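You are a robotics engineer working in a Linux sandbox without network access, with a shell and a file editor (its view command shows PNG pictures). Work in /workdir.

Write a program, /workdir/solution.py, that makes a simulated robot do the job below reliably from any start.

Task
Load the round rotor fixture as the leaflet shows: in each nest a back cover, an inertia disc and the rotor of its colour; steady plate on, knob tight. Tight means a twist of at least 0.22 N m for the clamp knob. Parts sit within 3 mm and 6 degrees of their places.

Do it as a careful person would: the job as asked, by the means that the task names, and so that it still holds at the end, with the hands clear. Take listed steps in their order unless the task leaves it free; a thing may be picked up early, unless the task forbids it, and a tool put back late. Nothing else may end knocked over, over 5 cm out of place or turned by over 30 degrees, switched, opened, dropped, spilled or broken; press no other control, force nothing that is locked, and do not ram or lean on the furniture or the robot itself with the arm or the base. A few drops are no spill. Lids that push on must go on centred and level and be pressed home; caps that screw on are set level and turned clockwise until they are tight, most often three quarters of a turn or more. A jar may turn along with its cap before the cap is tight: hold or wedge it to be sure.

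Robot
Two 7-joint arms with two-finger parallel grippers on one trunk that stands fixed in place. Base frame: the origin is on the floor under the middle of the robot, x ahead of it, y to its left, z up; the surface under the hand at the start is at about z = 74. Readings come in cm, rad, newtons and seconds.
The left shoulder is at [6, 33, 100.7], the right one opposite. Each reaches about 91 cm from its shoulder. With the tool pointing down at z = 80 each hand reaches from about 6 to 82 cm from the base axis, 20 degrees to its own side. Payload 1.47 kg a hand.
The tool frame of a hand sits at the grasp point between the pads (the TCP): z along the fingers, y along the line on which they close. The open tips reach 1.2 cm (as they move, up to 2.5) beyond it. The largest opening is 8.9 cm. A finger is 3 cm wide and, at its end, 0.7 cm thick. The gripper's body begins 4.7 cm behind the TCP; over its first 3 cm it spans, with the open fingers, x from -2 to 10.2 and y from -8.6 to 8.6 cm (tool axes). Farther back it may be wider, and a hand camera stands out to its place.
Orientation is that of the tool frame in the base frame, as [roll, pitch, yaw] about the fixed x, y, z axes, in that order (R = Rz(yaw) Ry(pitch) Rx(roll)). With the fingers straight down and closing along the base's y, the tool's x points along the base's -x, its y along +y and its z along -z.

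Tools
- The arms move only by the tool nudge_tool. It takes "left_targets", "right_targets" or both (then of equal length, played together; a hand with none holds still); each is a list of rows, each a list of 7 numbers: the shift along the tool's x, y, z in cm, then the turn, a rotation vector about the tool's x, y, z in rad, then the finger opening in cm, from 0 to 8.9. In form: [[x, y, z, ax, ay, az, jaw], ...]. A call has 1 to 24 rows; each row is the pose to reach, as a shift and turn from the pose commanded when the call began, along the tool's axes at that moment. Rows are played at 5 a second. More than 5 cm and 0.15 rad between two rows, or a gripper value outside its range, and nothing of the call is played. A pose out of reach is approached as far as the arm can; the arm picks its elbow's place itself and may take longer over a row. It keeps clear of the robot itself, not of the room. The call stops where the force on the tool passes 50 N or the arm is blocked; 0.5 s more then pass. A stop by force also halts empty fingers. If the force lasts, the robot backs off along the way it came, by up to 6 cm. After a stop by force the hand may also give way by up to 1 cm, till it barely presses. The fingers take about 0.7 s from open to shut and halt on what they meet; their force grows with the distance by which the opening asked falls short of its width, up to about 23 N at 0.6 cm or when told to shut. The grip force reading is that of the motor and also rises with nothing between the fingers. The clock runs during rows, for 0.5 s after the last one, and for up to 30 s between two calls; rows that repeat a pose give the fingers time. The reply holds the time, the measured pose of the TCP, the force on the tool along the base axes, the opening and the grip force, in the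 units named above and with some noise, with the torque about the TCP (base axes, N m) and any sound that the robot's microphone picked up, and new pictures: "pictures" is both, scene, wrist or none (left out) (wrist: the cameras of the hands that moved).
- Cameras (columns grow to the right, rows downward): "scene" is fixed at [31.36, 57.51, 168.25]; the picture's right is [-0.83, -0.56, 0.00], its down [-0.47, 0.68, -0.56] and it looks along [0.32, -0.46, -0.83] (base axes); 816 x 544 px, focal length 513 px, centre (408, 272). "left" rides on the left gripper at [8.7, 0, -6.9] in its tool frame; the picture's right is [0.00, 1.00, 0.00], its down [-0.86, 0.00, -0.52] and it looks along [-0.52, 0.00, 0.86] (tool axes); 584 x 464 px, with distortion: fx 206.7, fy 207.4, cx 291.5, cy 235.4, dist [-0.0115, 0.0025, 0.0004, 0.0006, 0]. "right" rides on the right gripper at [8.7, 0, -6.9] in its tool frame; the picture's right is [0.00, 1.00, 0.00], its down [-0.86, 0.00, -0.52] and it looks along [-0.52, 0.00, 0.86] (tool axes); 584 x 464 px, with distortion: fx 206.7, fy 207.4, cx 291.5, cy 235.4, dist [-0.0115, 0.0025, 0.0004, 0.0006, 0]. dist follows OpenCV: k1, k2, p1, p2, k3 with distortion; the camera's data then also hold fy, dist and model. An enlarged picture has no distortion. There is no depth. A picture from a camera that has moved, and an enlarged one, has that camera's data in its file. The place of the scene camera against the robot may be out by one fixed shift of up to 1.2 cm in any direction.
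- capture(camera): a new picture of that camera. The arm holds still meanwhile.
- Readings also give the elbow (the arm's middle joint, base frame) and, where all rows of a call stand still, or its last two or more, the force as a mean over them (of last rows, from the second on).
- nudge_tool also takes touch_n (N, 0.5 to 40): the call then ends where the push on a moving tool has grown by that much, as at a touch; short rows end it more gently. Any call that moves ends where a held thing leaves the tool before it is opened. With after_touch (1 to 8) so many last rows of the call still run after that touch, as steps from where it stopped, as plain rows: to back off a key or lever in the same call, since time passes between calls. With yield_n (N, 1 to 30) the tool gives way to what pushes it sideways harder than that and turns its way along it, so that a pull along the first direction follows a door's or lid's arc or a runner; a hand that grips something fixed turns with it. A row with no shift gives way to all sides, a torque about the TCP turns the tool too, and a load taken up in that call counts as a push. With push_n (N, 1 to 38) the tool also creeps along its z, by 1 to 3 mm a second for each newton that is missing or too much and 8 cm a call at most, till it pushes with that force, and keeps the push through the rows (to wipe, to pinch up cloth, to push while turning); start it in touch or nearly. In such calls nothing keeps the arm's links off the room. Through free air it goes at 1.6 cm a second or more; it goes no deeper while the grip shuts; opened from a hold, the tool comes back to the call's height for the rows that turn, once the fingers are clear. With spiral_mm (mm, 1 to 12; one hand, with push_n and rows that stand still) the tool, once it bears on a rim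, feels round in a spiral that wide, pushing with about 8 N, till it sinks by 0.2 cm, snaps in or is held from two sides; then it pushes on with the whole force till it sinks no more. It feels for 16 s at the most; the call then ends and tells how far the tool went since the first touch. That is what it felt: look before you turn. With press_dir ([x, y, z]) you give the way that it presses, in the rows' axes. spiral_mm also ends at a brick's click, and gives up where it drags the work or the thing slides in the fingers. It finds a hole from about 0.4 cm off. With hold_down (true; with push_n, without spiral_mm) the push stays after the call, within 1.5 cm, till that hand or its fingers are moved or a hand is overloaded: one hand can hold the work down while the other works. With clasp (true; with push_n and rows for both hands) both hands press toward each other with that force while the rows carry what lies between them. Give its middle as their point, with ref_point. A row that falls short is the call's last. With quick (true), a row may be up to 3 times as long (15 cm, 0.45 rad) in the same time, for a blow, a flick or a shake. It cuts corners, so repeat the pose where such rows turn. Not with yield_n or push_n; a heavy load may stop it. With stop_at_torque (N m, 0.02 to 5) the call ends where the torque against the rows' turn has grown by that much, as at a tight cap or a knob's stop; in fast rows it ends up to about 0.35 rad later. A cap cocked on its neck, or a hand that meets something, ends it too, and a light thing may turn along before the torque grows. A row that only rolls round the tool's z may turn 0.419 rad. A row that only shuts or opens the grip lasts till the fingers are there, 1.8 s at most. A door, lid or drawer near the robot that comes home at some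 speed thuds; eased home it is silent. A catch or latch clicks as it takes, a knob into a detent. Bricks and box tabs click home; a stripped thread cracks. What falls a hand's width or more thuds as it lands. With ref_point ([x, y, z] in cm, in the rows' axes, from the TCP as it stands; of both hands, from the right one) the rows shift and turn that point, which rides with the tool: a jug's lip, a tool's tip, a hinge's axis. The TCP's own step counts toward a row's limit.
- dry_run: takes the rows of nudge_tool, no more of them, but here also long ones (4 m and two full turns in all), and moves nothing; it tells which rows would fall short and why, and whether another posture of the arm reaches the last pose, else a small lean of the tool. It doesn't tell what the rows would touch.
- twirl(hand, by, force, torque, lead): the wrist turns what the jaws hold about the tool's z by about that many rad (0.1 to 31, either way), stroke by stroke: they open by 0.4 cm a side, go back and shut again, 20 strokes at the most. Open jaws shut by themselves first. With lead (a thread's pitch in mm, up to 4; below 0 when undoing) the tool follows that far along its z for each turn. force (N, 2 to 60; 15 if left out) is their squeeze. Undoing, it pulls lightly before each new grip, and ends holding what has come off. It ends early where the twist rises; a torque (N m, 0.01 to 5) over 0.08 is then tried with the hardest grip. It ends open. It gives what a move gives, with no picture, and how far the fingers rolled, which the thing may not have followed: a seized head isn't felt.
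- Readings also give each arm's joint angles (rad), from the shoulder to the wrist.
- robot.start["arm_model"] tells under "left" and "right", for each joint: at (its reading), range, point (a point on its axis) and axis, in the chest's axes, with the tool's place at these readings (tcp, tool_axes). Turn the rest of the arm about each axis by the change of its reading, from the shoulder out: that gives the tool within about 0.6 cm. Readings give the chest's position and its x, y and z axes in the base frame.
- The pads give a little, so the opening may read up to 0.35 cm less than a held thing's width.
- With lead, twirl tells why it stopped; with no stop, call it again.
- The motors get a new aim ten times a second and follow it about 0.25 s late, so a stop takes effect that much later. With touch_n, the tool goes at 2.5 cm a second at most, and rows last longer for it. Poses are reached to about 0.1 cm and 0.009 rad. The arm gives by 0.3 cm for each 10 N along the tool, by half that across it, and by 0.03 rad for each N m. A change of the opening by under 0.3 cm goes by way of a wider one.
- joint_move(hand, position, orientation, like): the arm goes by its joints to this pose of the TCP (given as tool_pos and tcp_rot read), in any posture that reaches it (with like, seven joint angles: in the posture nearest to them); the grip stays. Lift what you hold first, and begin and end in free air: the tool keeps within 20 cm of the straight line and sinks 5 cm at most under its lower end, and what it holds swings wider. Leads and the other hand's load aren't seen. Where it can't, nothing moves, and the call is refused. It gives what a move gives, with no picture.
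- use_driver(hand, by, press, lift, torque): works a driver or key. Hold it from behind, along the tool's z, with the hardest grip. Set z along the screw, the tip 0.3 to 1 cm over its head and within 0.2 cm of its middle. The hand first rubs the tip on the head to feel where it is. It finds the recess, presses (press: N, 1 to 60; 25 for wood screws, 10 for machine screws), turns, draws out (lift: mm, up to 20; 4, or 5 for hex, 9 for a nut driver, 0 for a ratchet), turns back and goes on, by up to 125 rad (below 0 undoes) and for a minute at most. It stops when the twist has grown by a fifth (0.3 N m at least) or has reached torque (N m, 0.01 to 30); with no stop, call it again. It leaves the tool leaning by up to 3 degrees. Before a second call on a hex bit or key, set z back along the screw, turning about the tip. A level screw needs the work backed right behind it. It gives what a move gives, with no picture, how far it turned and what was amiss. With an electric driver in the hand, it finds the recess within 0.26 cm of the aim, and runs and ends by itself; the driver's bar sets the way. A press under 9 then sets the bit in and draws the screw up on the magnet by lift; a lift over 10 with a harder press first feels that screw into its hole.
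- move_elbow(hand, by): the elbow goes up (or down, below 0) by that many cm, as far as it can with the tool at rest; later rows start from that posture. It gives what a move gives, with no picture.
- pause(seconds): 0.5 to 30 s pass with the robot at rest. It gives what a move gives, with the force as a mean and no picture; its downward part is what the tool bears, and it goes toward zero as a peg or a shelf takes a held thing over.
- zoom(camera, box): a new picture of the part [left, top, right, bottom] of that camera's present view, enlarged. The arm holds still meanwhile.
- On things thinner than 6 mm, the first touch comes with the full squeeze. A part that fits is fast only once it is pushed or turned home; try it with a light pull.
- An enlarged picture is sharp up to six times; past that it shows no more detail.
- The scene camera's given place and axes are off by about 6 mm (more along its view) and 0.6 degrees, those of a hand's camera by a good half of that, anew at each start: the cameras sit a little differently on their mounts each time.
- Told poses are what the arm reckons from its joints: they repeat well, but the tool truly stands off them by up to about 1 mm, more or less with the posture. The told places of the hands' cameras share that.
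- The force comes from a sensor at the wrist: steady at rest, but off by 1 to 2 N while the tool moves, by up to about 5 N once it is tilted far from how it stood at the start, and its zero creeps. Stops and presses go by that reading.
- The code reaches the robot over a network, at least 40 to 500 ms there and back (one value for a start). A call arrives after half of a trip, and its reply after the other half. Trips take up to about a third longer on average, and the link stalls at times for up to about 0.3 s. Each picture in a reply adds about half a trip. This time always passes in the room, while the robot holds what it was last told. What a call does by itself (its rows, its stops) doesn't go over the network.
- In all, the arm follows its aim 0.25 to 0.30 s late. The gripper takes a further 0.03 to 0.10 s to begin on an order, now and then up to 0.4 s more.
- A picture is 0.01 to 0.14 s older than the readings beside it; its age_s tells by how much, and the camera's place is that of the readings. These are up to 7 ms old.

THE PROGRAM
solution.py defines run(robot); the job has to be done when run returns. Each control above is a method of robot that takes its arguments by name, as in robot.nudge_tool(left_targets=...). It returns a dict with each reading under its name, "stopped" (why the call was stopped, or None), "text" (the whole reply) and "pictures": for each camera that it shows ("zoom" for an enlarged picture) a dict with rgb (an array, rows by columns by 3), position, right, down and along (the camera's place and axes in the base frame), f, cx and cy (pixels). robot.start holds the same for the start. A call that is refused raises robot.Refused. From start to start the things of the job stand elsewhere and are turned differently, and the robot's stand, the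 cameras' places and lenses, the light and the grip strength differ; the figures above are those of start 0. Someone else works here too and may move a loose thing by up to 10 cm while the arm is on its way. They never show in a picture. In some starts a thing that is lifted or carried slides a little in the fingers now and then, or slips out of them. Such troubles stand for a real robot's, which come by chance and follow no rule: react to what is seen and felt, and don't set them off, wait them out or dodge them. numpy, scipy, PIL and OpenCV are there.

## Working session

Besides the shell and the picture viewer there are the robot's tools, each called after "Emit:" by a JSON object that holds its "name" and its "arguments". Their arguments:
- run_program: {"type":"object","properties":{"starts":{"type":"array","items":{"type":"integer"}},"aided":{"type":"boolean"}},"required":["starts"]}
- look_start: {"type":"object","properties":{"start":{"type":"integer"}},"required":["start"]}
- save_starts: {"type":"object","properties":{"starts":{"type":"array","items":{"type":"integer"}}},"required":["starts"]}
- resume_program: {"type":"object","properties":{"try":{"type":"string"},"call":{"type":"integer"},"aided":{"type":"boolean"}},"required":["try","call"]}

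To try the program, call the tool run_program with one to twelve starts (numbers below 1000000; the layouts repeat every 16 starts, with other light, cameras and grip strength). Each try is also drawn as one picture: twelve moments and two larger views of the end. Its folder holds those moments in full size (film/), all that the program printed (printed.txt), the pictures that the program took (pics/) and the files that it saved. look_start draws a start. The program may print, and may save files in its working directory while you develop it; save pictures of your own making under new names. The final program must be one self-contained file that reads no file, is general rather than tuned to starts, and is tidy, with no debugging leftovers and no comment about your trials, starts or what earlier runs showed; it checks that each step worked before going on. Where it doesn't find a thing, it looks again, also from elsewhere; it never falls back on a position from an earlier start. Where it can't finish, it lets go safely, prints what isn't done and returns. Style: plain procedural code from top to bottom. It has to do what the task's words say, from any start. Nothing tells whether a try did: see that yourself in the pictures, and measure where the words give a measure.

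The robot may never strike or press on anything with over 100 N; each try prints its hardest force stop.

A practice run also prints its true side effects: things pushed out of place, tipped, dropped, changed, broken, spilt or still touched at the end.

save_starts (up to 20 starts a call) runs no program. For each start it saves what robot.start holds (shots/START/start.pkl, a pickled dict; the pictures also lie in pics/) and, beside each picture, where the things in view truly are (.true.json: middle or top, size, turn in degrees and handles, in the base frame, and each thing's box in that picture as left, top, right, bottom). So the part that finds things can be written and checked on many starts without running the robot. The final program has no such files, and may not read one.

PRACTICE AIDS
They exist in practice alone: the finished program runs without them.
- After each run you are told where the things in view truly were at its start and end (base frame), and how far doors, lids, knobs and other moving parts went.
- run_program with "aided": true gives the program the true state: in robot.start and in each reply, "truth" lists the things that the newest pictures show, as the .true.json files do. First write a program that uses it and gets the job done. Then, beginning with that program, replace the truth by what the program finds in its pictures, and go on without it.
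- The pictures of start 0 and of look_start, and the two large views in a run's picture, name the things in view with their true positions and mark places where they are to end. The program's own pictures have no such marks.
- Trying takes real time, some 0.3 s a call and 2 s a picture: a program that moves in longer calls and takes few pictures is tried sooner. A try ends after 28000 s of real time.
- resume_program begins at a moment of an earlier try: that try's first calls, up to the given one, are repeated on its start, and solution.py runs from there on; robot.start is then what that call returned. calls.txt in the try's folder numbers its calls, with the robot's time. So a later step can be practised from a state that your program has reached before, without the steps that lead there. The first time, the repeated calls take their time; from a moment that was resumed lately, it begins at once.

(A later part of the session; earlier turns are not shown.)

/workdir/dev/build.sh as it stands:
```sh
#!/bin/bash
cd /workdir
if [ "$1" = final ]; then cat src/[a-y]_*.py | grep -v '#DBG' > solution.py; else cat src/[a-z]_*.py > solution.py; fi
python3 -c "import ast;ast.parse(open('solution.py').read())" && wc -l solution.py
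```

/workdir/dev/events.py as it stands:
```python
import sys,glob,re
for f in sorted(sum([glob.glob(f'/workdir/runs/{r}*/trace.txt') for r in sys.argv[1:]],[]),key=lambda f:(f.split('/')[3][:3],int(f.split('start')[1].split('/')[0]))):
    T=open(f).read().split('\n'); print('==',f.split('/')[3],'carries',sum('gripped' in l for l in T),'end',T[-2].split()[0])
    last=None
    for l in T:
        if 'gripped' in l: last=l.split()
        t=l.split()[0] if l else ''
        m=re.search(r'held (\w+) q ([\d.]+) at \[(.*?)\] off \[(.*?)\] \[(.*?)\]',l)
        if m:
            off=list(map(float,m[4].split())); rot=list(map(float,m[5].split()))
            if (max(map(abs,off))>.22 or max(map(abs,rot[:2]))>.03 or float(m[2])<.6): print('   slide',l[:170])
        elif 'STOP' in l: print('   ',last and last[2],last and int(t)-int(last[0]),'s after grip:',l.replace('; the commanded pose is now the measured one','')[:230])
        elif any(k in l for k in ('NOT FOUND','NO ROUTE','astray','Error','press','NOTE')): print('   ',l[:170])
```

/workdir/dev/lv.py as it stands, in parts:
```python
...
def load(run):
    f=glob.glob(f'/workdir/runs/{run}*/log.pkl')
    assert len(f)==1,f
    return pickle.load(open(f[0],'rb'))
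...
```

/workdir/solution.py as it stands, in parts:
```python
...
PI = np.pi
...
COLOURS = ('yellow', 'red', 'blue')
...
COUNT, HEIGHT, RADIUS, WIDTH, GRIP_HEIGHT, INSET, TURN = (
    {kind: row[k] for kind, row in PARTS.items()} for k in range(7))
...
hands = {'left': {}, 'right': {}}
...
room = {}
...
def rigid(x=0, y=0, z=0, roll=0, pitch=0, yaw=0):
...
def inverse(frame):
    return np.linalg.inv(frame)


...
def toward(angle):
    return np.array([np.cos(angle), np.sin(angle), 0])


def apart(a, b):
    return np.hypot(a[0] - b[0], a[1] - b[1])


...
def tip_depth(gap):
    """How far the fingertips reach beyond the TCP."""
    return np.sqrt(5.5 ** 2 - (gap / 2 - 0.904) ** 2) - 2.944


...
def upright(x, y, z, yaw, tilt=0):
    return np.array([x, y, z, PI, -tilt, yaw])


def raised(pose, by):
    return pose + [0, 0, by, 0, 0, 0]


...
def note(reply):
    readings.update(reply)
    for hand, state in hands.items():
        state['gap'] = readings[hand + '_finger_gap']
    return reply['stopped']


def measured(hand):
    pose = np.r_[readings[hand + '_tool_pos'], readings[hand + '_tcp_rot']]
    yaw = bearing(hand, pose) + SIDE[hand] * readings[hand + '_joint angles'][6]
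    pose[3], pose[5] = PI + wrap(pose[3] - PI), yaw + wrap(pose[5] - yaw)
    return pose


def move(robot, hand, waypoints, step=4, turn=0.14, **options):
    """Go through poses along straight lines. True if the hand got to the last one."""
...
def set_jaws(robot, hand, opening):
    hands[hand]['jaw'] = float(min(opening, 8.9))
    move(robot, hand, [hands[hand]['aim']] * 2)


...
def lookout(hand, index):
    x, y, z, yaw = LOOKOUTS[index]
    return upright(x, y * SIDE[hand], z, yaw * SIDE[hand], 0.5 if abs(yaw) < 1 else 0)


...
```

```bash
cd /workdir; python3 dev/events.py 026; grep -n "plan red" -A25 runs/026_start37/trace.txt | cut -c1-260
```

```text
== 026_start32 carries 11 end 688
== 026_start33 carries 17 end 1186
   slide 134   #11 held cover q 0.86 at [65.38 -4.47 77.68] off [ 0.15 -0.04 -0.67] [ 0.001 -0.07  -0.   ] ERR [ 0.01 -0.07 -0.02]
    cover 4 s after grip: 172 STOP right stopped in row 7 (right hand): the held thing left the tool [64.956 -6.727 84.148  3.143  0.003  0.028] [-21.156  -6.683   0.062  -0.001  -0.006   0.433] [1.1, -0.1, 0.7] [-0.574, 0.096, 1.054, 2.381, -0.127, 0.714,
    221 press stopped in row 3 (right hand): it sank and bears again, or is held fro [0.7, 1.3, 0.7]
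   slide 278   #21 held cover q 0.87 at [ 55.19 -10.23  77.8 ] off [-0.02 -0.04 -0.54] [ 0.003 -0.026 -0.001] ERR [-0.   -0.01 -0.1 ]
    yellow 6 s after grip: 397 STOP right stopped in row 16 (right hand): the held thing left the tool [65.288 -4.359 93.635  3.14   0.003  0.525] [ 0.022 -0.771  1.415 -0.    -0.003 -0.005] [-0.2, 0.8, -1.1] [-0.075, 0.915, 1.012, 1.063, -0.74, 1.503, 0.24
   slide 516   #39 held yellow q 0.61 at [64.54 -6.89 83.07] off [ 2.44  0.07 -0.72] [ 0.011 -0.226 -0.001] ERR [ 0.03  0.19 -1.25]
   slide 521   #40 held yellow q 0.43 at [64.5  -6.44 85.19] off [ 2.01 -0.    1.45] [ 0.011 -0.225 -0.001] ERR [-0.09 -0.08  0.08]
    yellow 3 s after grip: 567 STOP left stopped in row 5 (left hand): the held thing left the tool [80.045  0.217 82.254  2.521  0.519  1.173] [-0.025  0.003 -0.094 -0.003 -0.003 -0.   ] [-0.6, -0.3, 0.5] [0.248, 1.08, 0.19, 1.072, 0.738, 0.482, 1.052]
   slide 642   #47 held yellow q 0.75 at [64.98 -5.48 83.78] off [0.96 0.06 0.01] [ 0.005 -0.127 -0.   ] ERR [ 0.24  0.9  -0.12]
   slide 645   #48 held yellow q 0.65 at [65.17 -4.01 83.87] off [-0.47 -0.01  0.09] [-0.    0.04 -0.  ] ERR [0.23 1.06 0.11]
    675 press no stop [0.2, 1.4, 6.0]
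    694 press no stop [0.3, 2.3, 6.9]
   slide 701   #49 held yellow q 0.80 at [65.16 -5.38 84.36] off [0.91 0.01 0.6 ] [-0.01 -0.09  0.  ] ERR [ 0.22  0.8  -0.02]
   slide 704   #50 held yellow q 0.86 at [64.39 -5.85 83.83] off [ 1.25 -0.69  0.03] [-0.055 -0.1    0.003] ERR [-0.17  0.09  0.04]
   slide 707   #51 held yellow q 0.83 at [64.66 -4.63 83.81] off [ 0.01 -0.36  0.06] [-0.028 -0.     0.   ] ERR [-0.33  0.07  0.15]
    728 press stopped in row 3 (left hand): it sank and bears again, or is held from [-1.1, 1.1, -0.1]
    735 press stopped in row 3 (left hand): it sank and bears again, or is held from [-0.4, 1.0, 0.5]
   slide 846   #57 held yellow q 0.92 at [64.23 -7.79 84.29] off [-3.38  0.02  0.54] [0.001 0.399 0.   ] ERR [ 0.09  0.04 -0.05]
   slide 851   #58 held yellow q 0.89 at [65.18 -4.29 83.82] off [ 0.26 -0.01  0.1 ] [-0.001 -0.002  0.   ] ERR [0.09 0.2  0.07]
== 026_start34 carries 12 end 774
    disc 24 s after grip: 348 STOP right None [ 34.    -44.    106.      3.142   0.      0.   ] [-0.3   -0.02  -0.27   0.007 -0.002 -0.002] [0.0, -0.3, -0.3] [-0.833, -0.665, 0.321, 2.328, 0.204, 1.456, -0.599]
   slide 585   #44 held knob q 1.00 at [63.38 -4.56 91.86] off [-0.02  0.   -0.5 ] [-0.     0.001 -0.04 ] ERR [-0.02  0.04  0.06]
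== 026_start35 carries 13 end 795
    cover 2 s after grip: 212 STOP left stopped in row 3 (left hand): the held thing left the tool [53.116 20.504 79.801  3.142  0.     0.311] [-0.006 -0.004  0.009 -0.002 -0.002  0.001] [-0.6, -0.2, 0.2] [0.117, 0.318, 0.143, 2.171, -0.073, 0.653, 0.627]
    cover 6 s after grip: 247 STOP left stopped in row 10 (left hand): the held thing left the tool [54.955 -5.504 84.33   3.142 -0.    -2.101] [-12.915  13.964  -4.51    0.003  -0.005   1.708] [-0.6, -1.1, 0.9] [0.255, 0.19, 0.337, 2.37, -0.12, 0.59, 0.29
   slide 517   #39 held blue q 0.82 at [55.26 -5.26 80.3 ] off [ 0.06  0.02 -3.31] [ 0.002 -0.002 -0.   ] ERR [ 0.15 -0.07 -0.05]
== 026_start36 carries 11 end 628
== 026_start37 carries 8 end 1638
    red 7 s after grip: 347 STOP right stopped in row 21 (right hand): the held thing left the tool [55.182  6.226 93.763  3.138  0.     1.307] [-1.052 -8.076  1.477  0.005  0.002 -0.228] [-1.1, 3.3, -1.6] [0.134, 0.403, 0.531, 1.614, -0.215, 1.183, -0.3
== 026_start38 carries 12 end 769
== 026_start39 carries 12 end 691
== 026_start40 carries 12 end 726
    202 press stopped in row 3 (left hand): it sank and bears again, or is held from [0.8, -0.4, 0.5]
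   slide 506   #41 held plate q 0.69 at [63.41 -4.43 91.48] off [ 0.02  0.05 -0.33] [0.    0.001 0.071] ERR [0.71 1.47 0.08]
== 026_start41 carries 11 end 696
   slide 277   #23 held disc q 0.93 at [55.29  1.25 79.29] off [ 0.01 -0.03 -0.49] [0.001 0.004 0.   ] ERR [ 0.09 -0.04  0.09]
   slide 469   #39 held plate q 0.71 at [58.48 -4.43 91.33] off [-0.    0.   -0.34] [-0.     0.001  0.031] ERR [-1.62 -0.03 -0.07]
103:327 === plan red 1 right [ 68.898 -28.463  84.527   3.142  -0.     -0.441] direct True cost -1.2 theta 0.00
104-329 go right [ 68.898 -28.463  93.227   3.142  -0.     -0.441] via [65.  1. 95.] [ 67. -14.  95.] [ 69. -28.  95.]
105-333   #31 pick red q 0.94 at [ 68.91 -28.46  74.68] off [ 0.01 -0.   -0.  ] [ 0.  0. -0.] ERR [ 0.01 -0.06  0.13]
106-340 gripped red right gap 1.2 err [ 0.032 -0.005  0.065] [-0.4, 1.3, 2.1]
107-342 go right [55.182  6.226 93.763  3.138  0.     1.307] via [ 69. -28.  95.] [ 52. -24.  95.] [55.  6. 95.]
108-347 STOP right stopped in row 21 (right hand): the held thing left the tool; the commanded pose is now the measured one [55.182  6.226 93.763  3.138  0.     1.307] [-1.052 -8.076  1.477  0.005  0.002 -0.228] [-1.1, 3.3, -1.6] [0.134, 0.403, 0.531, 1.614, -
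109-352 go right [48.714 -1.286 98.697  3.142 -0.3   -0.128] via [ 54.  -2. 103.] [ 51.  -2. 103.] [ 49.  -1. 103.]
110-356   seen holder [ 66.157 -18.596  74.085] -75 q 0.72
111-380 go right [ 49.    -32.    118.      3.142   0.     -1.571] via [ 49.  -1. 118.] [ 49. -17. 118.] [ 49. -32. 118.]
112-386   seen plate [ 48.383 -30.377  74.083] -1 q 0.94
113-386   seen knob [ 55.561 -48.28   74.081] -7 q 0.92
114-386   seen holder [ 67.358 -22.658  74.081] -74 q 0.81
115-386   seen blue [ 67.365 -22.721  74.68 ] 2 q 0.70
116-418 go left [ 49.     32.    118.      3.142   0.      1.571] via [ 34.  44. 118.] [ 41.  38. 118.] [ 49.  32. 118.]
117-423   seen yellow [66.22  -2.047 74.68 ] -0 q 0.68
118-455 go right [52.024 -1.156 98.697  3.142  0.     2.772] via [ 49. -32. 118.] [ 50. -17. 118.] [ 52.  -1. 118.]
119-466   seen holder [ 65.326 -15.579  74.082] -75 q 0.63
120-492 go right [59.87  -9.481 98.697  3.142  0.3   -1.431] via [52. -1. 99.] [56. -5. 99.] [60. -9. 99.]
121-529 go right [57.361 -4.868 98.697  3.142 -0.3    1.369] via [60. -9. 99.] [59. -7. 99.] [57. -5. 99.]
122-561 go right [ 42.    -14.    116.      3.142   0.     -2.2  ] via [ 57.  -5. 116.] [ 50.  -9. 116.] [ 42. -14. 116.]
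123-570   seen plate [ 48.32  -30.413  74.08 ] -1 q 0.92
124-570   seen knob [ 55.478 -48.265  74.08 ] -7 q 0.88
125-570   seen holder [ 67.281 -22.73   74.084] -75 q 0.85
126-570   seen blue [ 67.251 -22.703  74.681] -15 q 0.85
127-602 go right [ 34.    -44.    106.      3.142   0.      0.   ] via [ 42. -14. 116.] [ 38. -29. 116.] [ 34. -44. 116.]
128-607 go left [ 42.     14.    116.      3.142   0.      2.2  ] via [ 49.  32. 118.] [ 45.  23. 118.] [ 42.  14. 118.]
```

View /workdir/runs/026_start37/film.png

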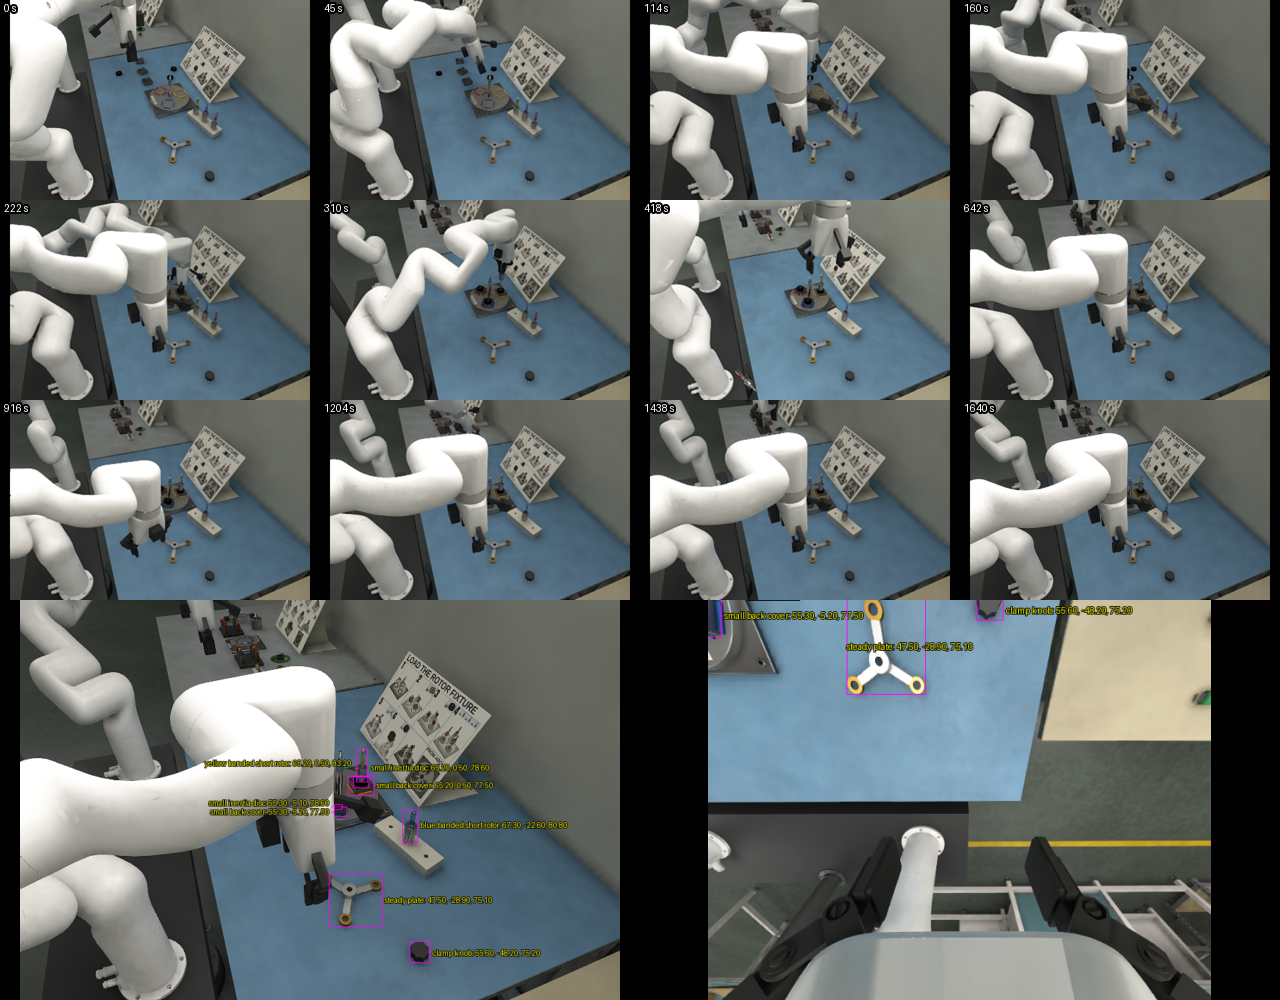

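```bash
cd /workdir; python3 - <<'E'
import sys; sys.path.insert(0,'dev')
from lv import *
L=load('026_start37')
for n in range(31,37):
    v=L['views'][n]
    print(n,v['time'],[(t['name'][:12],np.round(t['centre'],1).tolist()) for t in (v['truth'] or []) if 'red' in t['name'] and 'centre' in t])
E
python3 dev/lv.py 026_start37 32 33; grep -n "plan yellow" -A70 runs/026_start33/trace.txt | cut -c1-230 | head -120
```

```text
31 333.0 [('red banded s', [68.9, -28.4, 80.8])]
32 356.0 [('red banded s', [16.8, -35.2, 74.5])]
33 385.6 [('red banded s', [16.9, -35.2, 74.5])]
34 423.2 [('red banded s', [10.8, -22.9, 1.4])]
35 465.6 [('red banded s', [10.8, -22.9, 1.4])]
36 501.8 [('red banded s', [10.8, -22.9, 1.4])]
120:373 === plan yellow 0 right [ 68.732 -29.335  84.413   3.142  -0.     -0.049] direct True cost -1.5 theta 0.00
121-375 go left [ 34.     44.    106.      3.142   0.      0.   ] via [ 55. -11. 103.] [ 45.  17. 106.] [ 34.  44. 106.]
122-380 go right [ 68.732 -29.335  93.113   3.142  -0.     -0.049] via [ 34. -44. 106.] [ 51. -37. 106.] [ 69. -29. 106.]
123-385   #33 pick yellow q 0.92 at [ 68.69 -29.39  74.56] off [-0.04 -0.06 -0.  ] [0. 0. 0.] ERR [0.09 0.   0.01]
124-391 gripped yellow right gap 1.15 err [0.068 0.037 0.058] [-0.4, -0.2, 0.5]
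125-393 go right [65.288 -4.359 93.635  3.14   0.003  0.525] via [ 69. -29.  95.] [ 70. -24.  95.] [65. -4. 95.]
126-397 STOP right stopped in row 16 (right hand): the held thing left the tool; the commanded pose is now the measured one [65.288 -4.359 93.635  3.14   0.003  0.525] [ 0.022 -0.771  1.415 -0.    -0.003 -0.005] [-0.2, 0.8, -1.1] 
127-402 go right [60.024 -3.766 98.572  3.142 -0.3   -0.261] via [ 65.  -5. 103.] [ 63.  -4. 103.] [ 60.  -4. 103.]
128-405   #34 hunt yellow q 0.75 at [ 80.06 -10.78  75.14] off [0. 0. 0.] [ 0.  0. -0.] ERR [ 0.3   0.14 -0.42]
129-435 go right [ 49.    -32.    118.      3.142   0.     -1.571] via [ 60.  -4. 118.] [ 55. -18. 118.] [ 49. -32. 118.]
130-440   seen knob [ 43.596 -17.706  73.965] 22 q 0.98
131-440   seen holder [ 67.38  -35.11   73.971] 76 q 0.90
132-440   seen plate [ 43.063 -37.655  73.971] -29 q 0.84
133-440   seen red [ 65.91  -40.94   74.566] 2 q 0.70
134-440   seen blue [ 67.339 -35.13   74.565] -2 q 0.67
135-440   #35 hunt yellow q 0.72 at [ 80.06 -10.79  75.39] off [0. 0. 0.] [ 0. -0. -0.] ERR [ 0.17  0.14 -0.01]
136-440 go right [73.66  -5.212 86.066  3.142 -0.2   -0.035] via [ 49. -32. 118.] [ 61. -19. 118.] [74. -5. 97.]
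137-477   #36 pick yellow q 0.82 at [ 80.01 -10.85  75.38] off [ 0.01  0.04 -0.07] [0.001 0.    0.   ] ERR [ 0.12  0.08 -0.02]
138-477 go right [72.637 -9.698 86.066  3.142 -0.2    1.565] via [74. -5. 86.] [73. -7. 86.] [ 73. -10.  86.]
139-483   #37 pick yellow q 0.74 at [ 79.98 -10.84  75.13] off [ 0.25  0.08 -0.06] [0.02  0.015 0.   ] ERR [ 0.21  0.08 -0.36]
140-483 checkpoint 231
141:483 === plan yellow 0 left [79.665 -0.515 77.441  2.528  0.52   1.152] direct True cost 9.3 theta 0.96
142-488 go right [ 34.    -44.    106.      3.142   0.      0.   ] via [ 73. -10.  95.] [ 53. -27. 106.] [ 34. -44. 106.]
143-493 go left [79.665 -0.515 82.541  2.528  0.52   1.152] via [ 34.  44. 106.] [ 57.  22. 106.] [ 80.  -1. 106.]
144-500   #38 pick yellow q 0.89 at [ 79.94 -11.    75.4 ] off [-0.02  0.06 -0.16] [0.006 0.    0.   ] ERR [ 0.09 -0.08 -0.  ]
145-505 gripped yellow left gap 1.2 err [-0.052  0.037 -0.064] [0.4, 0.7, 0.5]
146-506 go left [65.797 -2.126 94.046  3.137 -0.962 -1.827] via [80. -1. 84.] [73. -1. 84.] [73. -1. 96.] [66. -2. 96.]
147-516   #39 held yellow q 0.61 at [64.54 -6.89 83.07] off [ 2.44  0.07 -0.72] [ 0.011 -0.226 -0.001] ERR [ 0.03  0.19 -1.25]
148-516   #39 base yellow q 0.28 at [65.06 -4.46 77.87] off [-0.06  0.11  0.  ] [0. 0. 0.] ERR [-0.04 -0.06 -0.03]
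149-516 line up yellow [-0.058 -0.088  1.545 -0.014  0.226  0.012]
150-521   #40 held yellow q 0.43 at [64.5  -6.44 85.19] off [ 2.01 -0.    1.45] [ 0.011 -0.225 -0.001] ERR [-0.09 -0.08  0.08]
151-521 go left [79.76   0.876 85.703  2.432  0.705  0.991] via [66. -2. 96.] [70. 12. 96.] [80.  1. 96.]
152-543 lower yellow 0 [ 0.02   0.024 -0.223] [0.7, 0.4, 1.7] 1.15
153-543 set down yellow [79.76   0.876 77.403  2.432  0.705  0.991] True
154-546 checkpoint 254
155:546 === plan yellow 0 left [79.516 -0.628 77.557  2.518  0.521  1.144] direct True cost 10.5 theta 0.96
156-549 go left [79.516 -0.628 82.417  2.518  0.521  1.144] via [80.  1. 82.] [80.  0. 82.] [80. -1. 82.]
157-552   #41 pick yellow q 0.89 at [ 80.86 -10.08  75.46] off [ 0.19 -0.77  0.98] [-0.023 -0.016  0.   ] ERR [ 0.02 -0.04  0.05]
158-552 checkpoint 258
159:552 === plan yellow 0 left [80.068  0.258 77.804  2.519  0.519  1.172] direct True cost 10.5 theta 0.96
160-556 go left [80.068  0.258 82.646  2.519  0.519  1.172] via [80. -1. 83.] [80. -0. 83.] [80.  0. 83.]
161-558   #42 pick yellow q 0.86 at [ 80.91 -10.11  75.43] off [ 0.05 -0.03 -0.02] [-0.002 -0.001  0.   ] ERR [ 0.05 -0.07  0.03]
162-564 gripped yellow left gap 1.2 err [-0.096 -0.02  -0.03 ] [0.1, 0.3, 0.7]
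163-567 STOP left stopped in row 5 (left hand): the held thing left the tool; the commanded pose is now the measured one [80.045  0.217 82.254  2.521  0.519  1.173] [-0.025  0.003 -0.094 -0.003 -0.003 -0.   ] [-0.6, -0.3, 0.5] [0.
164-571 go left [69.41   1.167 98.572  3.142 -0.3    0.283] via [80.  0. 99.] [75.  1. 99.] [69.  1. 99.]
165-576   #43 hunt yellow q 0.84 at [81.56 -9.61 74.98] off [0. 0. 0.] [-0. -0. -0.] ERR [ 0.2  -0.17 -0.62]
166-576 go left [71.187 -0.164 85.56   3.142 -0.2   -0.049] via [69.  1. 99.] [70.  1. 99.] [71. -0. 97.]
167-607   #44 pick yellow q 0.88 at [81.46 -9.55 75.24] off [-0.22  0.17  0.06] [-0.004 -0.013  0.   ] ERR [ 0.1  -0.1  -0.27]
168-607 go left [70.365  4.459 85.56   3.142 -0.2   -1.649] via [71. -0. 86.] [71.  2. 86.] [70.  4. 86.]
169-613   #45 pick yellow q 0.85 at [81.42 -9.46 75.16] off [-0.13  0.19  0.15] [ 0.004 -0.03  -0.   ] ERR [ 0.13 -0.01 -0.27]
170-613 checkpoint 281
171:613 === plan yellow 0 left [80.057  0.734 77.542  2.626  0.566  1.31 ] direct True cost 9.8 theta 0.96
172-617 go left [80.057  0.734 82.535  2.626  0.566  1.31 ] via [70.  4. 86.] [64.  6. 86.] [80.  1. 86.]
173-625   #46 pick yellow q 0.82 at [81.43 -9.6  75.45] off [-0.18  0.1  -0.05] [-0.002 -0.016  0.   ] ERR [ 0.1  -0.15  0.04]
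174-630 gripped yellow left gap 1.15 err [ 0.018 -0.021 -0.003] [0.0, -0.1, 0.5]
175-632 go left [65.881 -1.906 94.012  3.134 -0.957 -1.825] via [80.  1. 82.] [73. -1. 82.] [73. -1. 96.] [66. -2. 96.]
176-642   #47 held yellow q 0.75 at [64.98 -5.48 83.78] off [0.96 0.06 0.01] [ 0.005 -0.127 -0.   ] ERR [ 0.24  0.9  -0.12]
177-642   #47 base yellow q 0.76 at [65.06 -4.43 77.87] off [-0.08  0.13 -0.  ] [-0. -0.  0.] ERR [-0.04 -0.03 -0.03]
178-642 line up yellow [-0.176 -0.266  0.374 -0.006  0.127  0.005]
179-645   #48 held yellow q 0.65 at [65.17 -4.01 83.87] off [-0.47 -0.01  0.09] [-0.    0.04 -0.  ] ERR [0.23 1.06 0.11]
180-645   #48 base yellow q 0.00 at [65.06 -4.59 77.87] off [-0. -0.  0.] [-0. -0.  0.] ERR [-0.04 -0.19 -0.03]
181-645 line up yellow [-0.007 -0.206 -0.17  -0.001 -0.04   0.   ]
182-657 lower yellow 0 [0.082 0.019 1.434] [0.1, -0.2, -1.3] 1.15
183-675 press no stop [0.2, 1.4, 6.0]
184-676 lower yellow 1 [ 0.1   -0.02   1.074] [0.1, -0.2, 0.2] 1.15
185-694 press no stop [0.3, 2.3, 6.9]
186-695 lower yellow 2 [0.16  0.03  0.654] [0.1, -0.1, 0.3] 1.2
187-698 go left [65.177 -2.225 94.216  3.127 -0.87  -1.558] via [66. -3. 94.] [66. -2. 94.] [65. -2. 94.]
188-701   #49 held yellow q 0.80 at [65.16 -5.38 84.36] off [0.91 0.01 0.6 ] [-0.01 -0.09  0.  ] ERR [ 0.22  0.8  -0.02]
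189-701   #49 base yellow q 0.04 at [64.91 -4.39 77.87] off [-0.23  0.1   0.  ] [ 0.  0. -0.] ERR [-0.19  0.01 -0.03]
190-701 line up yellow [-0.181 -0.048 -0.352  0.016  0.09  -0.012]
191-704   #50 held yellow q 0.86 at [64.39 -5.85 83.83] off [ 1.25 -0.69  0.03] [-0.055 -0.1    0.003] ERR [-0.17  0.09  0.04]
192-704   #50 base yellow q 0.00 at [65.06 -4.59 77.87] off [-0. -0.  0.] [-0. -0.  0.] ERR [-0.04 -0.19 -0.03]
193-704 line up yellow [ 0.132  0.235  0.295  0.07   0.101 -0.05 ]
194-707   #51 held yellow q 0.83 at [64.66 -4.63 83.81] off [ 0.01 -0.36  0.06] [-0.028 -0.     0.   ] ERR [-0.33  0.07  0.15]
195-707   #51 base yellow q 0.00 at [65.06 -4.59 77.87] off [-0. -0.  0.] [-0. -0.  0.] ERR [-0.04 -0.19 -0.03]
196-707 line up yellow [ 0.066  0.007 -0.055  0.036  0.002 -0.022]
197-708 go left [80.067  0.712 86.012  2.528  0.755  1.052] via [65. -2. 96.] [70. 12. 96.] [80.  1. 96.]
198-722 lower yellow 0 [-0.077 -0.042  7.058] [-1.3, -0.2, -1.5] 1.15
199-728 press stopped in row 3 (left hand): it sank and bears again, or is held from [-1.1, 1.1, -0.1]
200-730 lower yellow 1 [-0.01   0.1    6.288] [0.0, 0.1, -0.3] 1.15
201-735 press stopped in row 3 (left hand): it sank and bears again, or is held from [-0.4, 1.0, 0.5]
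202-736 lower yellow 2 [-0.07   0.02   5.398] [-0.1, -0.3, -0.8] 1.15
203-736 set down yellow [80.067  0.712 77.712  2.528  0.755  1.052] True
204-741 go left [69.877  1.813 98.572  3.142 -0.3    0.295] via [80.  1. 99.] [70.  0. 99.] [70.  2. 99.]
205-746   #52 hunt yellow q 0.76 at [81.55 -6.1  75.14] off [ 0.  0. -0.] [ 0.  0. -0.] ERR [ 0.07 -0.11 -0.16]
206-772 go left [ 49.     32.    118.      3.142   0.      1.571] via [ 70.   2. 104.] [ 59.  17. 118.] [ 49.  32. 118.]
207-777   #53 hunt yellow q 0.70 at [81.49 -6.02 75.38] off [0. 0. 0.] [-0. -0. -0.] ERR [ 0.   -0.03 -0.02]
208-777 go left [72.031  1.565 86.065  3.142 -0.2   -0.021] via [ 49.  32. 118.] [ 61.  17. 118.] [72.  2. 97.]
209-813   #54 pick yellow q 0.91 at [81.62 -6.07 75.38] off [ 0.01 -0.11 -0.09] [-0.01  0.   -0.  ] ERR [ 0.07 -0.1  -0.02]
210-813 go left [70.429  6.499 86.065  3.142 -0.2   -1.621] via [72.  2. 86.] [71.  4. 86.] [70.  6. 86.]
211-819   #55 pick yellow q 0.82 at [81.59 -6.05 75.19] off [ 0.19 -0.1  -0.06] [-0.011 -0.023  0.   ] ERR [ 0.04 -0.08 -0.06]
212-819 checkpoint 348
213:819 === plan yellow 0 left [78.537  3.904 77.186  3.142 -0.791 -1.271] direct True cost 3.0 theta 0.78
214-823 go left [78.537  3.904 82.74   3.142 -0.791 -1.271] via [70.  7. 86.] [74.  5. 86.] [79.  4. 86.]
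215-826   #56 pick yellow q 0.79 at [81.52 -6.08 75.26] off [0.11 0.1  0.02] [ 0.008 -0.006 -0.   ] ERR [ 0.03 -0.09 -0.1 ]
216-832 gripped yellow left gap 1.2 err [ 0.012  0.003 -0.018] [0.3, -0.4, 0.6]
217-834 go left [65.56  -2.76  94.221  3.136  0.776  1.304] via [79.  4. 82.] [58. 24. 82.] [58. 24. 96.] [66. -3. 96.]
218-846   #57 held yellow q 0.92 at [64.23 -7.79 84.29] off [-3.38  0.02  0.54] [0.001 0.399 0.   ] ERR [ 0.09  0.04 -0.05]
219-846   #57 base yellow q 0.85 at [65.13 -4.47 77.87] off [0.   0.13 0.  ] [-0.  0.  0.] ERR [ 0.03 -0.07 -0.03]
220-846 line up yellow [-0.219 -0.792  0.7    0.001 -0.399  0.001]
221-851   #58 held yellow q 0.89 at [65.18 -4.29 83.82] off [ 0.26 -0.01  0.1 ] [-0.001 -0.002  0.   ] ERR [0.09 0.2  0.07]
222-851   #58 base yellow q 0.85 at [65.1  -4.44 77.87] off [-0.04  0.15 -0.  ] [ 0.  0. -0.] ERR [-0.   -0.04 -0.03]
223-851 line up yellow [-0.093 -0.198 -0.105  0.001  0.002  0.   ]
224-863 lower yellow 0 [-0.018 -0.059  0.154] [0.6, -0.5, -0.7] 1.15
225-867   #59 placed yellow q 0.95 at [65.11 -4.53 76.97] off [-0.08 -0.03 -0.01] [ 0.  0. -0.] ERR [ 0.11 -0.02  0.02]
226-867 checkpoint 371
227-867 === plan red 1 right [ 65.909 -40.941  84.413   3.142  -0.      0.565] direct True cost -1.8 theta 0.00
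228-869 go left [ 34.     44.    106.      3.142   0.      0.   ] via [ 65.  -4. 101.] [ 50.  20. 106.] [ 34.  44. 106.]
229-874 go right [ 65.909 -40.941  93.113   3.142  -0.      0.565] via [ 34. -44. 106.] [ 50. -42. 106.] [ 66. -41. 106.]
230-879   #60 pick red q 0.92 at [ 65.79 -41.01  74.56] off [-0.12 -0.06 -0.01] [-0.  0. -0.] ERR [ 0.09 -0.01  0.01]
231-884 gripped red right gap 1.2 err [ 0.022 -0.026 -0.008] [-0.2, 0.2, 0.6]
232-886 go right [55.342  1.295 93.568  3.142 -0.002  1.048] via [ 66. -41.  95.] [ 52. -30.  95.] [55.  1. 95.]
233-894   #61 held red q 0.91 at [55.3   1.19 83.51] off [-0.08 -0.01 -0.16] [ 0.002 -0.003 -0.   ] ERR [ 0.01  0.01 -0.14]
234-894   #61 base red q 0.59 at [55.28  1.39 77.87] off [ 0.14 -0.01  0.  ] [-0. -0.  0.] ERR [ 0.08  0.09 -0.03]
235-894 line up red [-0.029  0.195  0.159 -0.002  0.003  0.   ]
236-907 lower red 0 [ 0.037  0.01  -0.087] [0.1, -0.1, -1.7] 1.2
237-911   #62 placed red q 0.98 at [55.31  1.36 76.96] off [-0.01 -0.04 -0.  ] [ 0. -0.  0.] ERR [0.11 0.06 0.01]
238-911 checkpoint 392
239-911 === plan blue 2 right [ 67.338 -35.13   85.413   3.142  -0.     -0.04 ] direct True cost -1.8 theta 0.00
```

View /tmp/a.png

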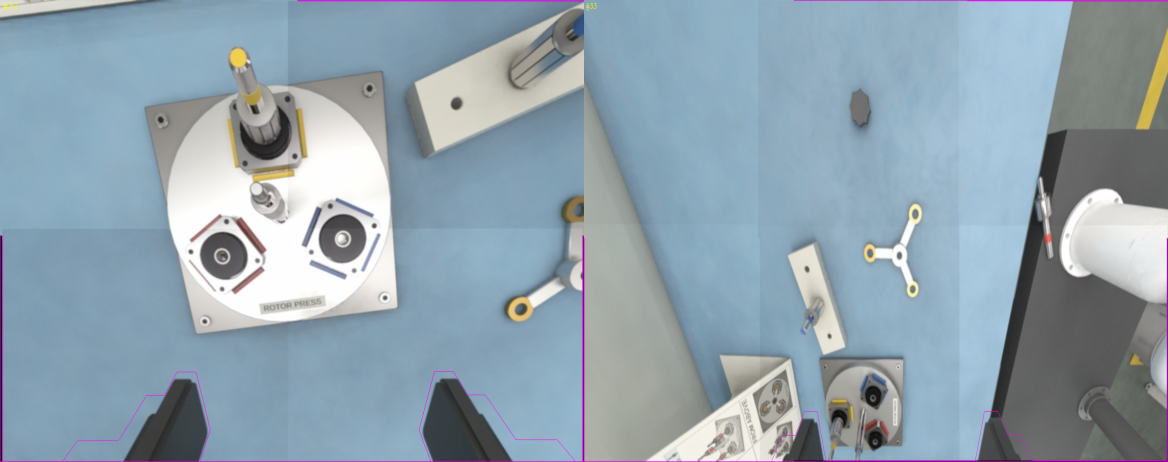

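```bash
cd /workdir; for f in runs/02[0-2]_*/trace.txt; do if grep -qE "dropped (yellow|red|blue)" $f; then echo "== $f"; grep -E "dropped (yellow|red|blue)|plan (yellow|red|blue)|held (yellow|red|blue)|lower (yellow|red|blue)|placed (yellow|red|blue)" $f | awk '/dropped/{p=1} p' | grep -v "theta 0.00" | cut -c1-150 | head -14; grep -m1 -E "hunt (yellow|red|blue)" $f | cut -c1-100; fi; done; ls runs | cut -c1-3 | sort | uniq -c | tail -12; du -sh runs
```

```text
== runs/022_start15/trace.txt
359 NOTE dropped yellow share 0.70 at [ 66.  -10.6  85.2] fixture [58.4 -4.4 76.8]
369   #31 hunt yellow q 0.84 at [ 77.11 -13.64  75.25] off [0. 0. 0.] [-0. -0. -0.] ERR [-0.1   0.07
== runs/022_start4/trace.txt
577 NOTE dropped red share 0.90 at [55.   3.9 85.4] fixture [58.5  0.5 76.7]
727 === plan red 1 left [57.302 19.961 77.424  3.302 -0.862 -1.668] direct True cost 3.2 theta 0.96
763   #48 held red q 0.84 at [55.4   6.49 83.81] off [ 0.35  0.02 -0.07] [ 0. -0. -0.] ERR [0.09 0.07 0.06]
766   #49 held red q 0.84 at [55.21  6.13 83.86] off [-0.04  0.01 -0.01] [ 0.    -0.001  0.   ] ERR [0.01 0.   0.01]
780 lower red 0 [ 0.011  0.043 -0.026] [-1.1, 1.3, -0.9] 1.2
785   #50 placed red q 0.91 at [55.19  6.18 77.08] off [ 0.05  0.04 -0.  ] [0. 0. 0.] ERR [-0.01  0.08  0.13]
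810   #52 held blue q 0.80 at [55.25 -5.16 83.86] off [0.05 0.02 0.01] [-0.    -0.003  0.   ] ERR [-0.07  0.03  0.11]
824 lower blue 0 [0.014 0.025 0.023] [1.8, 0.5, -2.4] 1.2
828   #53 placed blue q 1.00 at [55.21 -5.27 77.07] off [-0.07 -0.04 -0.  ] [-0. -0.  0.] ERR [0.01 0.03 0.12]
588   #41 hunt red q 0.72 at [57.53  9.81 77.  ] off [-0.  0. -0.] [-0.  0. -0.] ERR [-0.05  0.17 -0
      3 015
      8 016
      3 017
      1 018
     10 019
      1 020
      2 021
     10 022
      1 023
      1 024
      1 025
     10 026
2.5G	runs
```

```bash
cd /workdir; python3 dev/lv.py 026_start33 38 39 47 48 50 57
```

```text
(no output)
```

View /tmp/a.png

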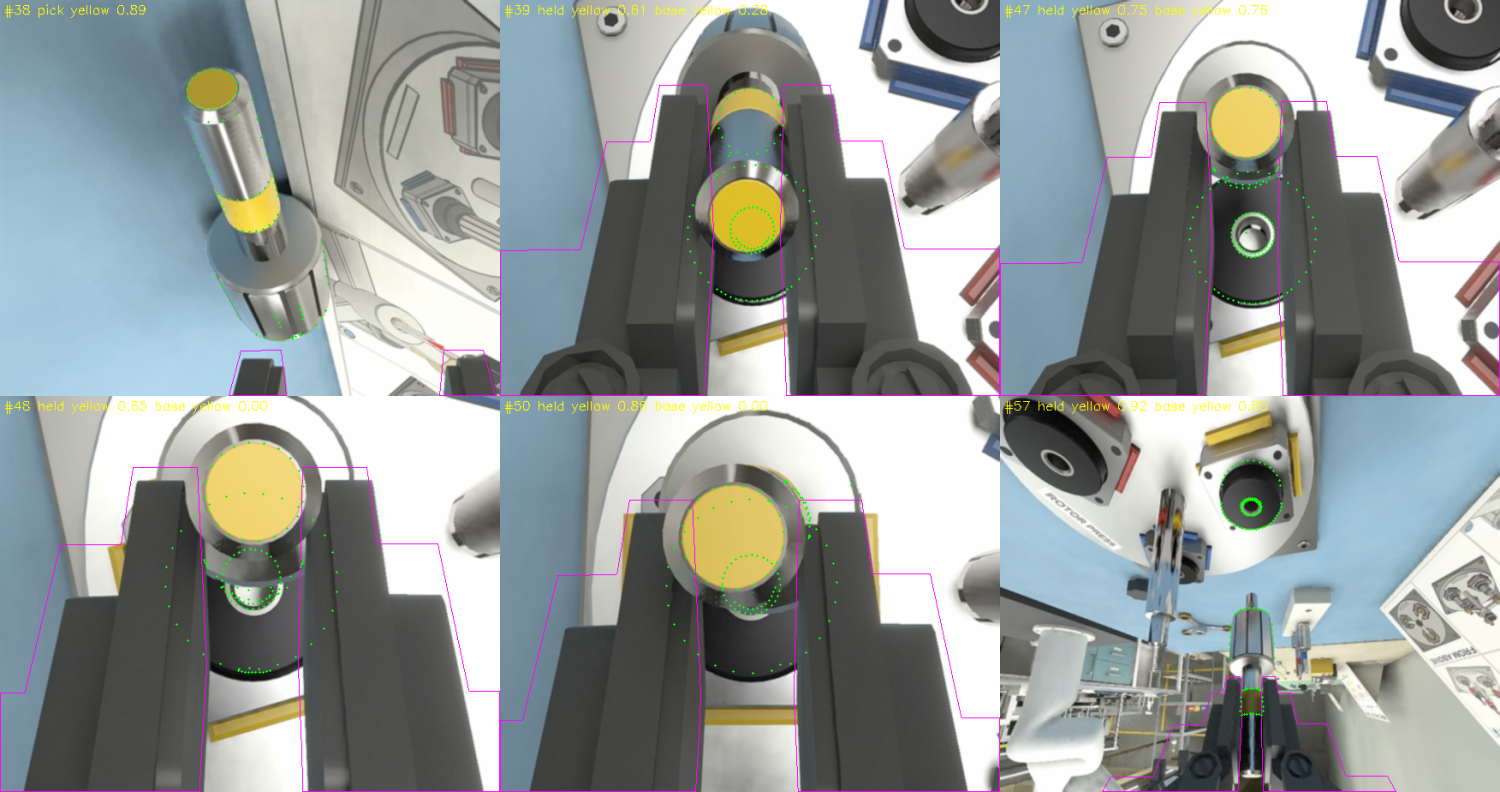

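```bash
cd /workdir; cat > dev/exp_drop.py <<'E'

def plain_run(robot):
    note(robot.start)
    room.update({'table': 74.0, 'backdrop': 0, 'bad poses': []})
    for hand, state in hands.items():
        state.update(aim=measured(hand), jaw=8.9, load=None)
    truth = {t['name']: t for t in robot.start['truth']}
    move(robot, 'left', [lookout('left', 0)])
    move(robot, 'right', [lookout('right', 0)])
    for t in robot.capture(camera='right')['truth']: truth[t['name']] = t
    rotors = [(c, np.array(t['centre'])) for c in COLOURS for n, t in truth.items() if n.startswith(c)]
    others = [np.array(t['centre']) for n, t in truth.items() if 'centre' in t]
    rng = np.random.default_rng(int(abs(robot.start['left_tool_pos'][0] * 1000)))
    H = list(rng.permutation([11.5, 4, 1.5]))
    hand = 'right'
    out = []
    for (c, p), h in zip(rotors, H):
        spots = [np.array([x, y]) for x in range(40, 60, 2) for y in range(-50, -14, 2)]
        spot = max(spots, key=lambda s: min(apart(s, o) for o in others))
        z = 74.6 + GRIP_HEIGHT[c] + tip_depth(1.2)
        yaw = 0.1
        set_jaws(robot, hand, 2.8)
        a = hands[hand]['aim']
        move(robot, hand, [np.r_[a[:2], 100, a[3:]], upright(*p[:2], 100, yaw), upright(*p[:2], z, yaw)], 3)
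        set_jaws(robot, hand, 0)
        d = toward(rng.uniform(0, 2 * PI))[:2]
        low = z - 0.6 + h
        move(robot, hand, [upright(*p[:2], 99, yaw), upright(*(spot - 5 * d), 99, yaw), upright(*(spot - 5 * d), low, yaw)], 3)
        state = hands[hand]
        if state['gap'] < 0.8:
            print('lost early', c); continue
        batch = [upright(*(spot + 2.5 * k * d), low, yaw) for k in (-1, 0, 1, 2, 2, 2)]
        shifts = [inverse(rigid(*state['aim'])) @ rigid(*pose) for pose in batch]
        rows = [np.r_[s[:3, 3], Rotation.from_matrix(s[:3, :3]).as_rotvec(), 0 if j < 1 else 1.6].tolist() for j, s in enumerate(shifts)]
        note(robot.nudge_tool(right_targets=rows))
        state['aim'] = measured(hand); state['jaw'] = 8.9
        move(robot, hand, [raised(state['aim'], 8), lookout(hand, 0)])
        robot.pause(seconds=4)
        T = [t for t in robot.capture(camera='right')['truth'] if t['name'].startswith(c)]
        end = np.array(T[0]['centre']) if T else np.full(3, np.nan)
        print('DROP', c, 'h', h, 'spot', spot, 'end', end.round(1), 'dist %.1f' % apart(spot, end))
        others += [end] if T else []
E
dev/build.sh; cat dev/exp_drop.py >> solution.py; python3 -c "
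import json,glob
f=sorted(glob.glob('/workdir/shots/*/pics/*right.true.json')+glob.glob('/workdir/shots/*/*right.true.json'))[:1]
print(f); print(open(f[0]).read()[:600])"
```

```text
1518 solution.py
['/workdir/shots/0/pics/000_right.true.json']
{"time_s": 0.0, "things": [{"name": "small back cover", "centre": [66.7, 22.5, 74.9], "size": [5.7, 5.7, 1.8], "yaw": -89.0, "tilt": 0, "foot_top_z": [74.0, 75.8], "box": [406, 251, 432, 269]}, {"name": "small inertia disc", "centre": [73.4, -2.6, 74.7], "size": [4.2, 4.2, 1.4], "yaw": -49.0, "tilt": 0, "foot_top_z": [74.0, 75.4], "box": [329, 270, 342, 283]}, {"name": "red banded short rotor", "centre": [64.9, -34.3, 80.8], "size": [2.9, 2.9, 12.5], "yaw": -92.0, "tilt": 0, "foot_top_z": [74.6, 87.1], "box": [222, 258, 239, 286]}, {"name": "small back cover", "centre": [55.7, 33.1, 74.9], "si
```

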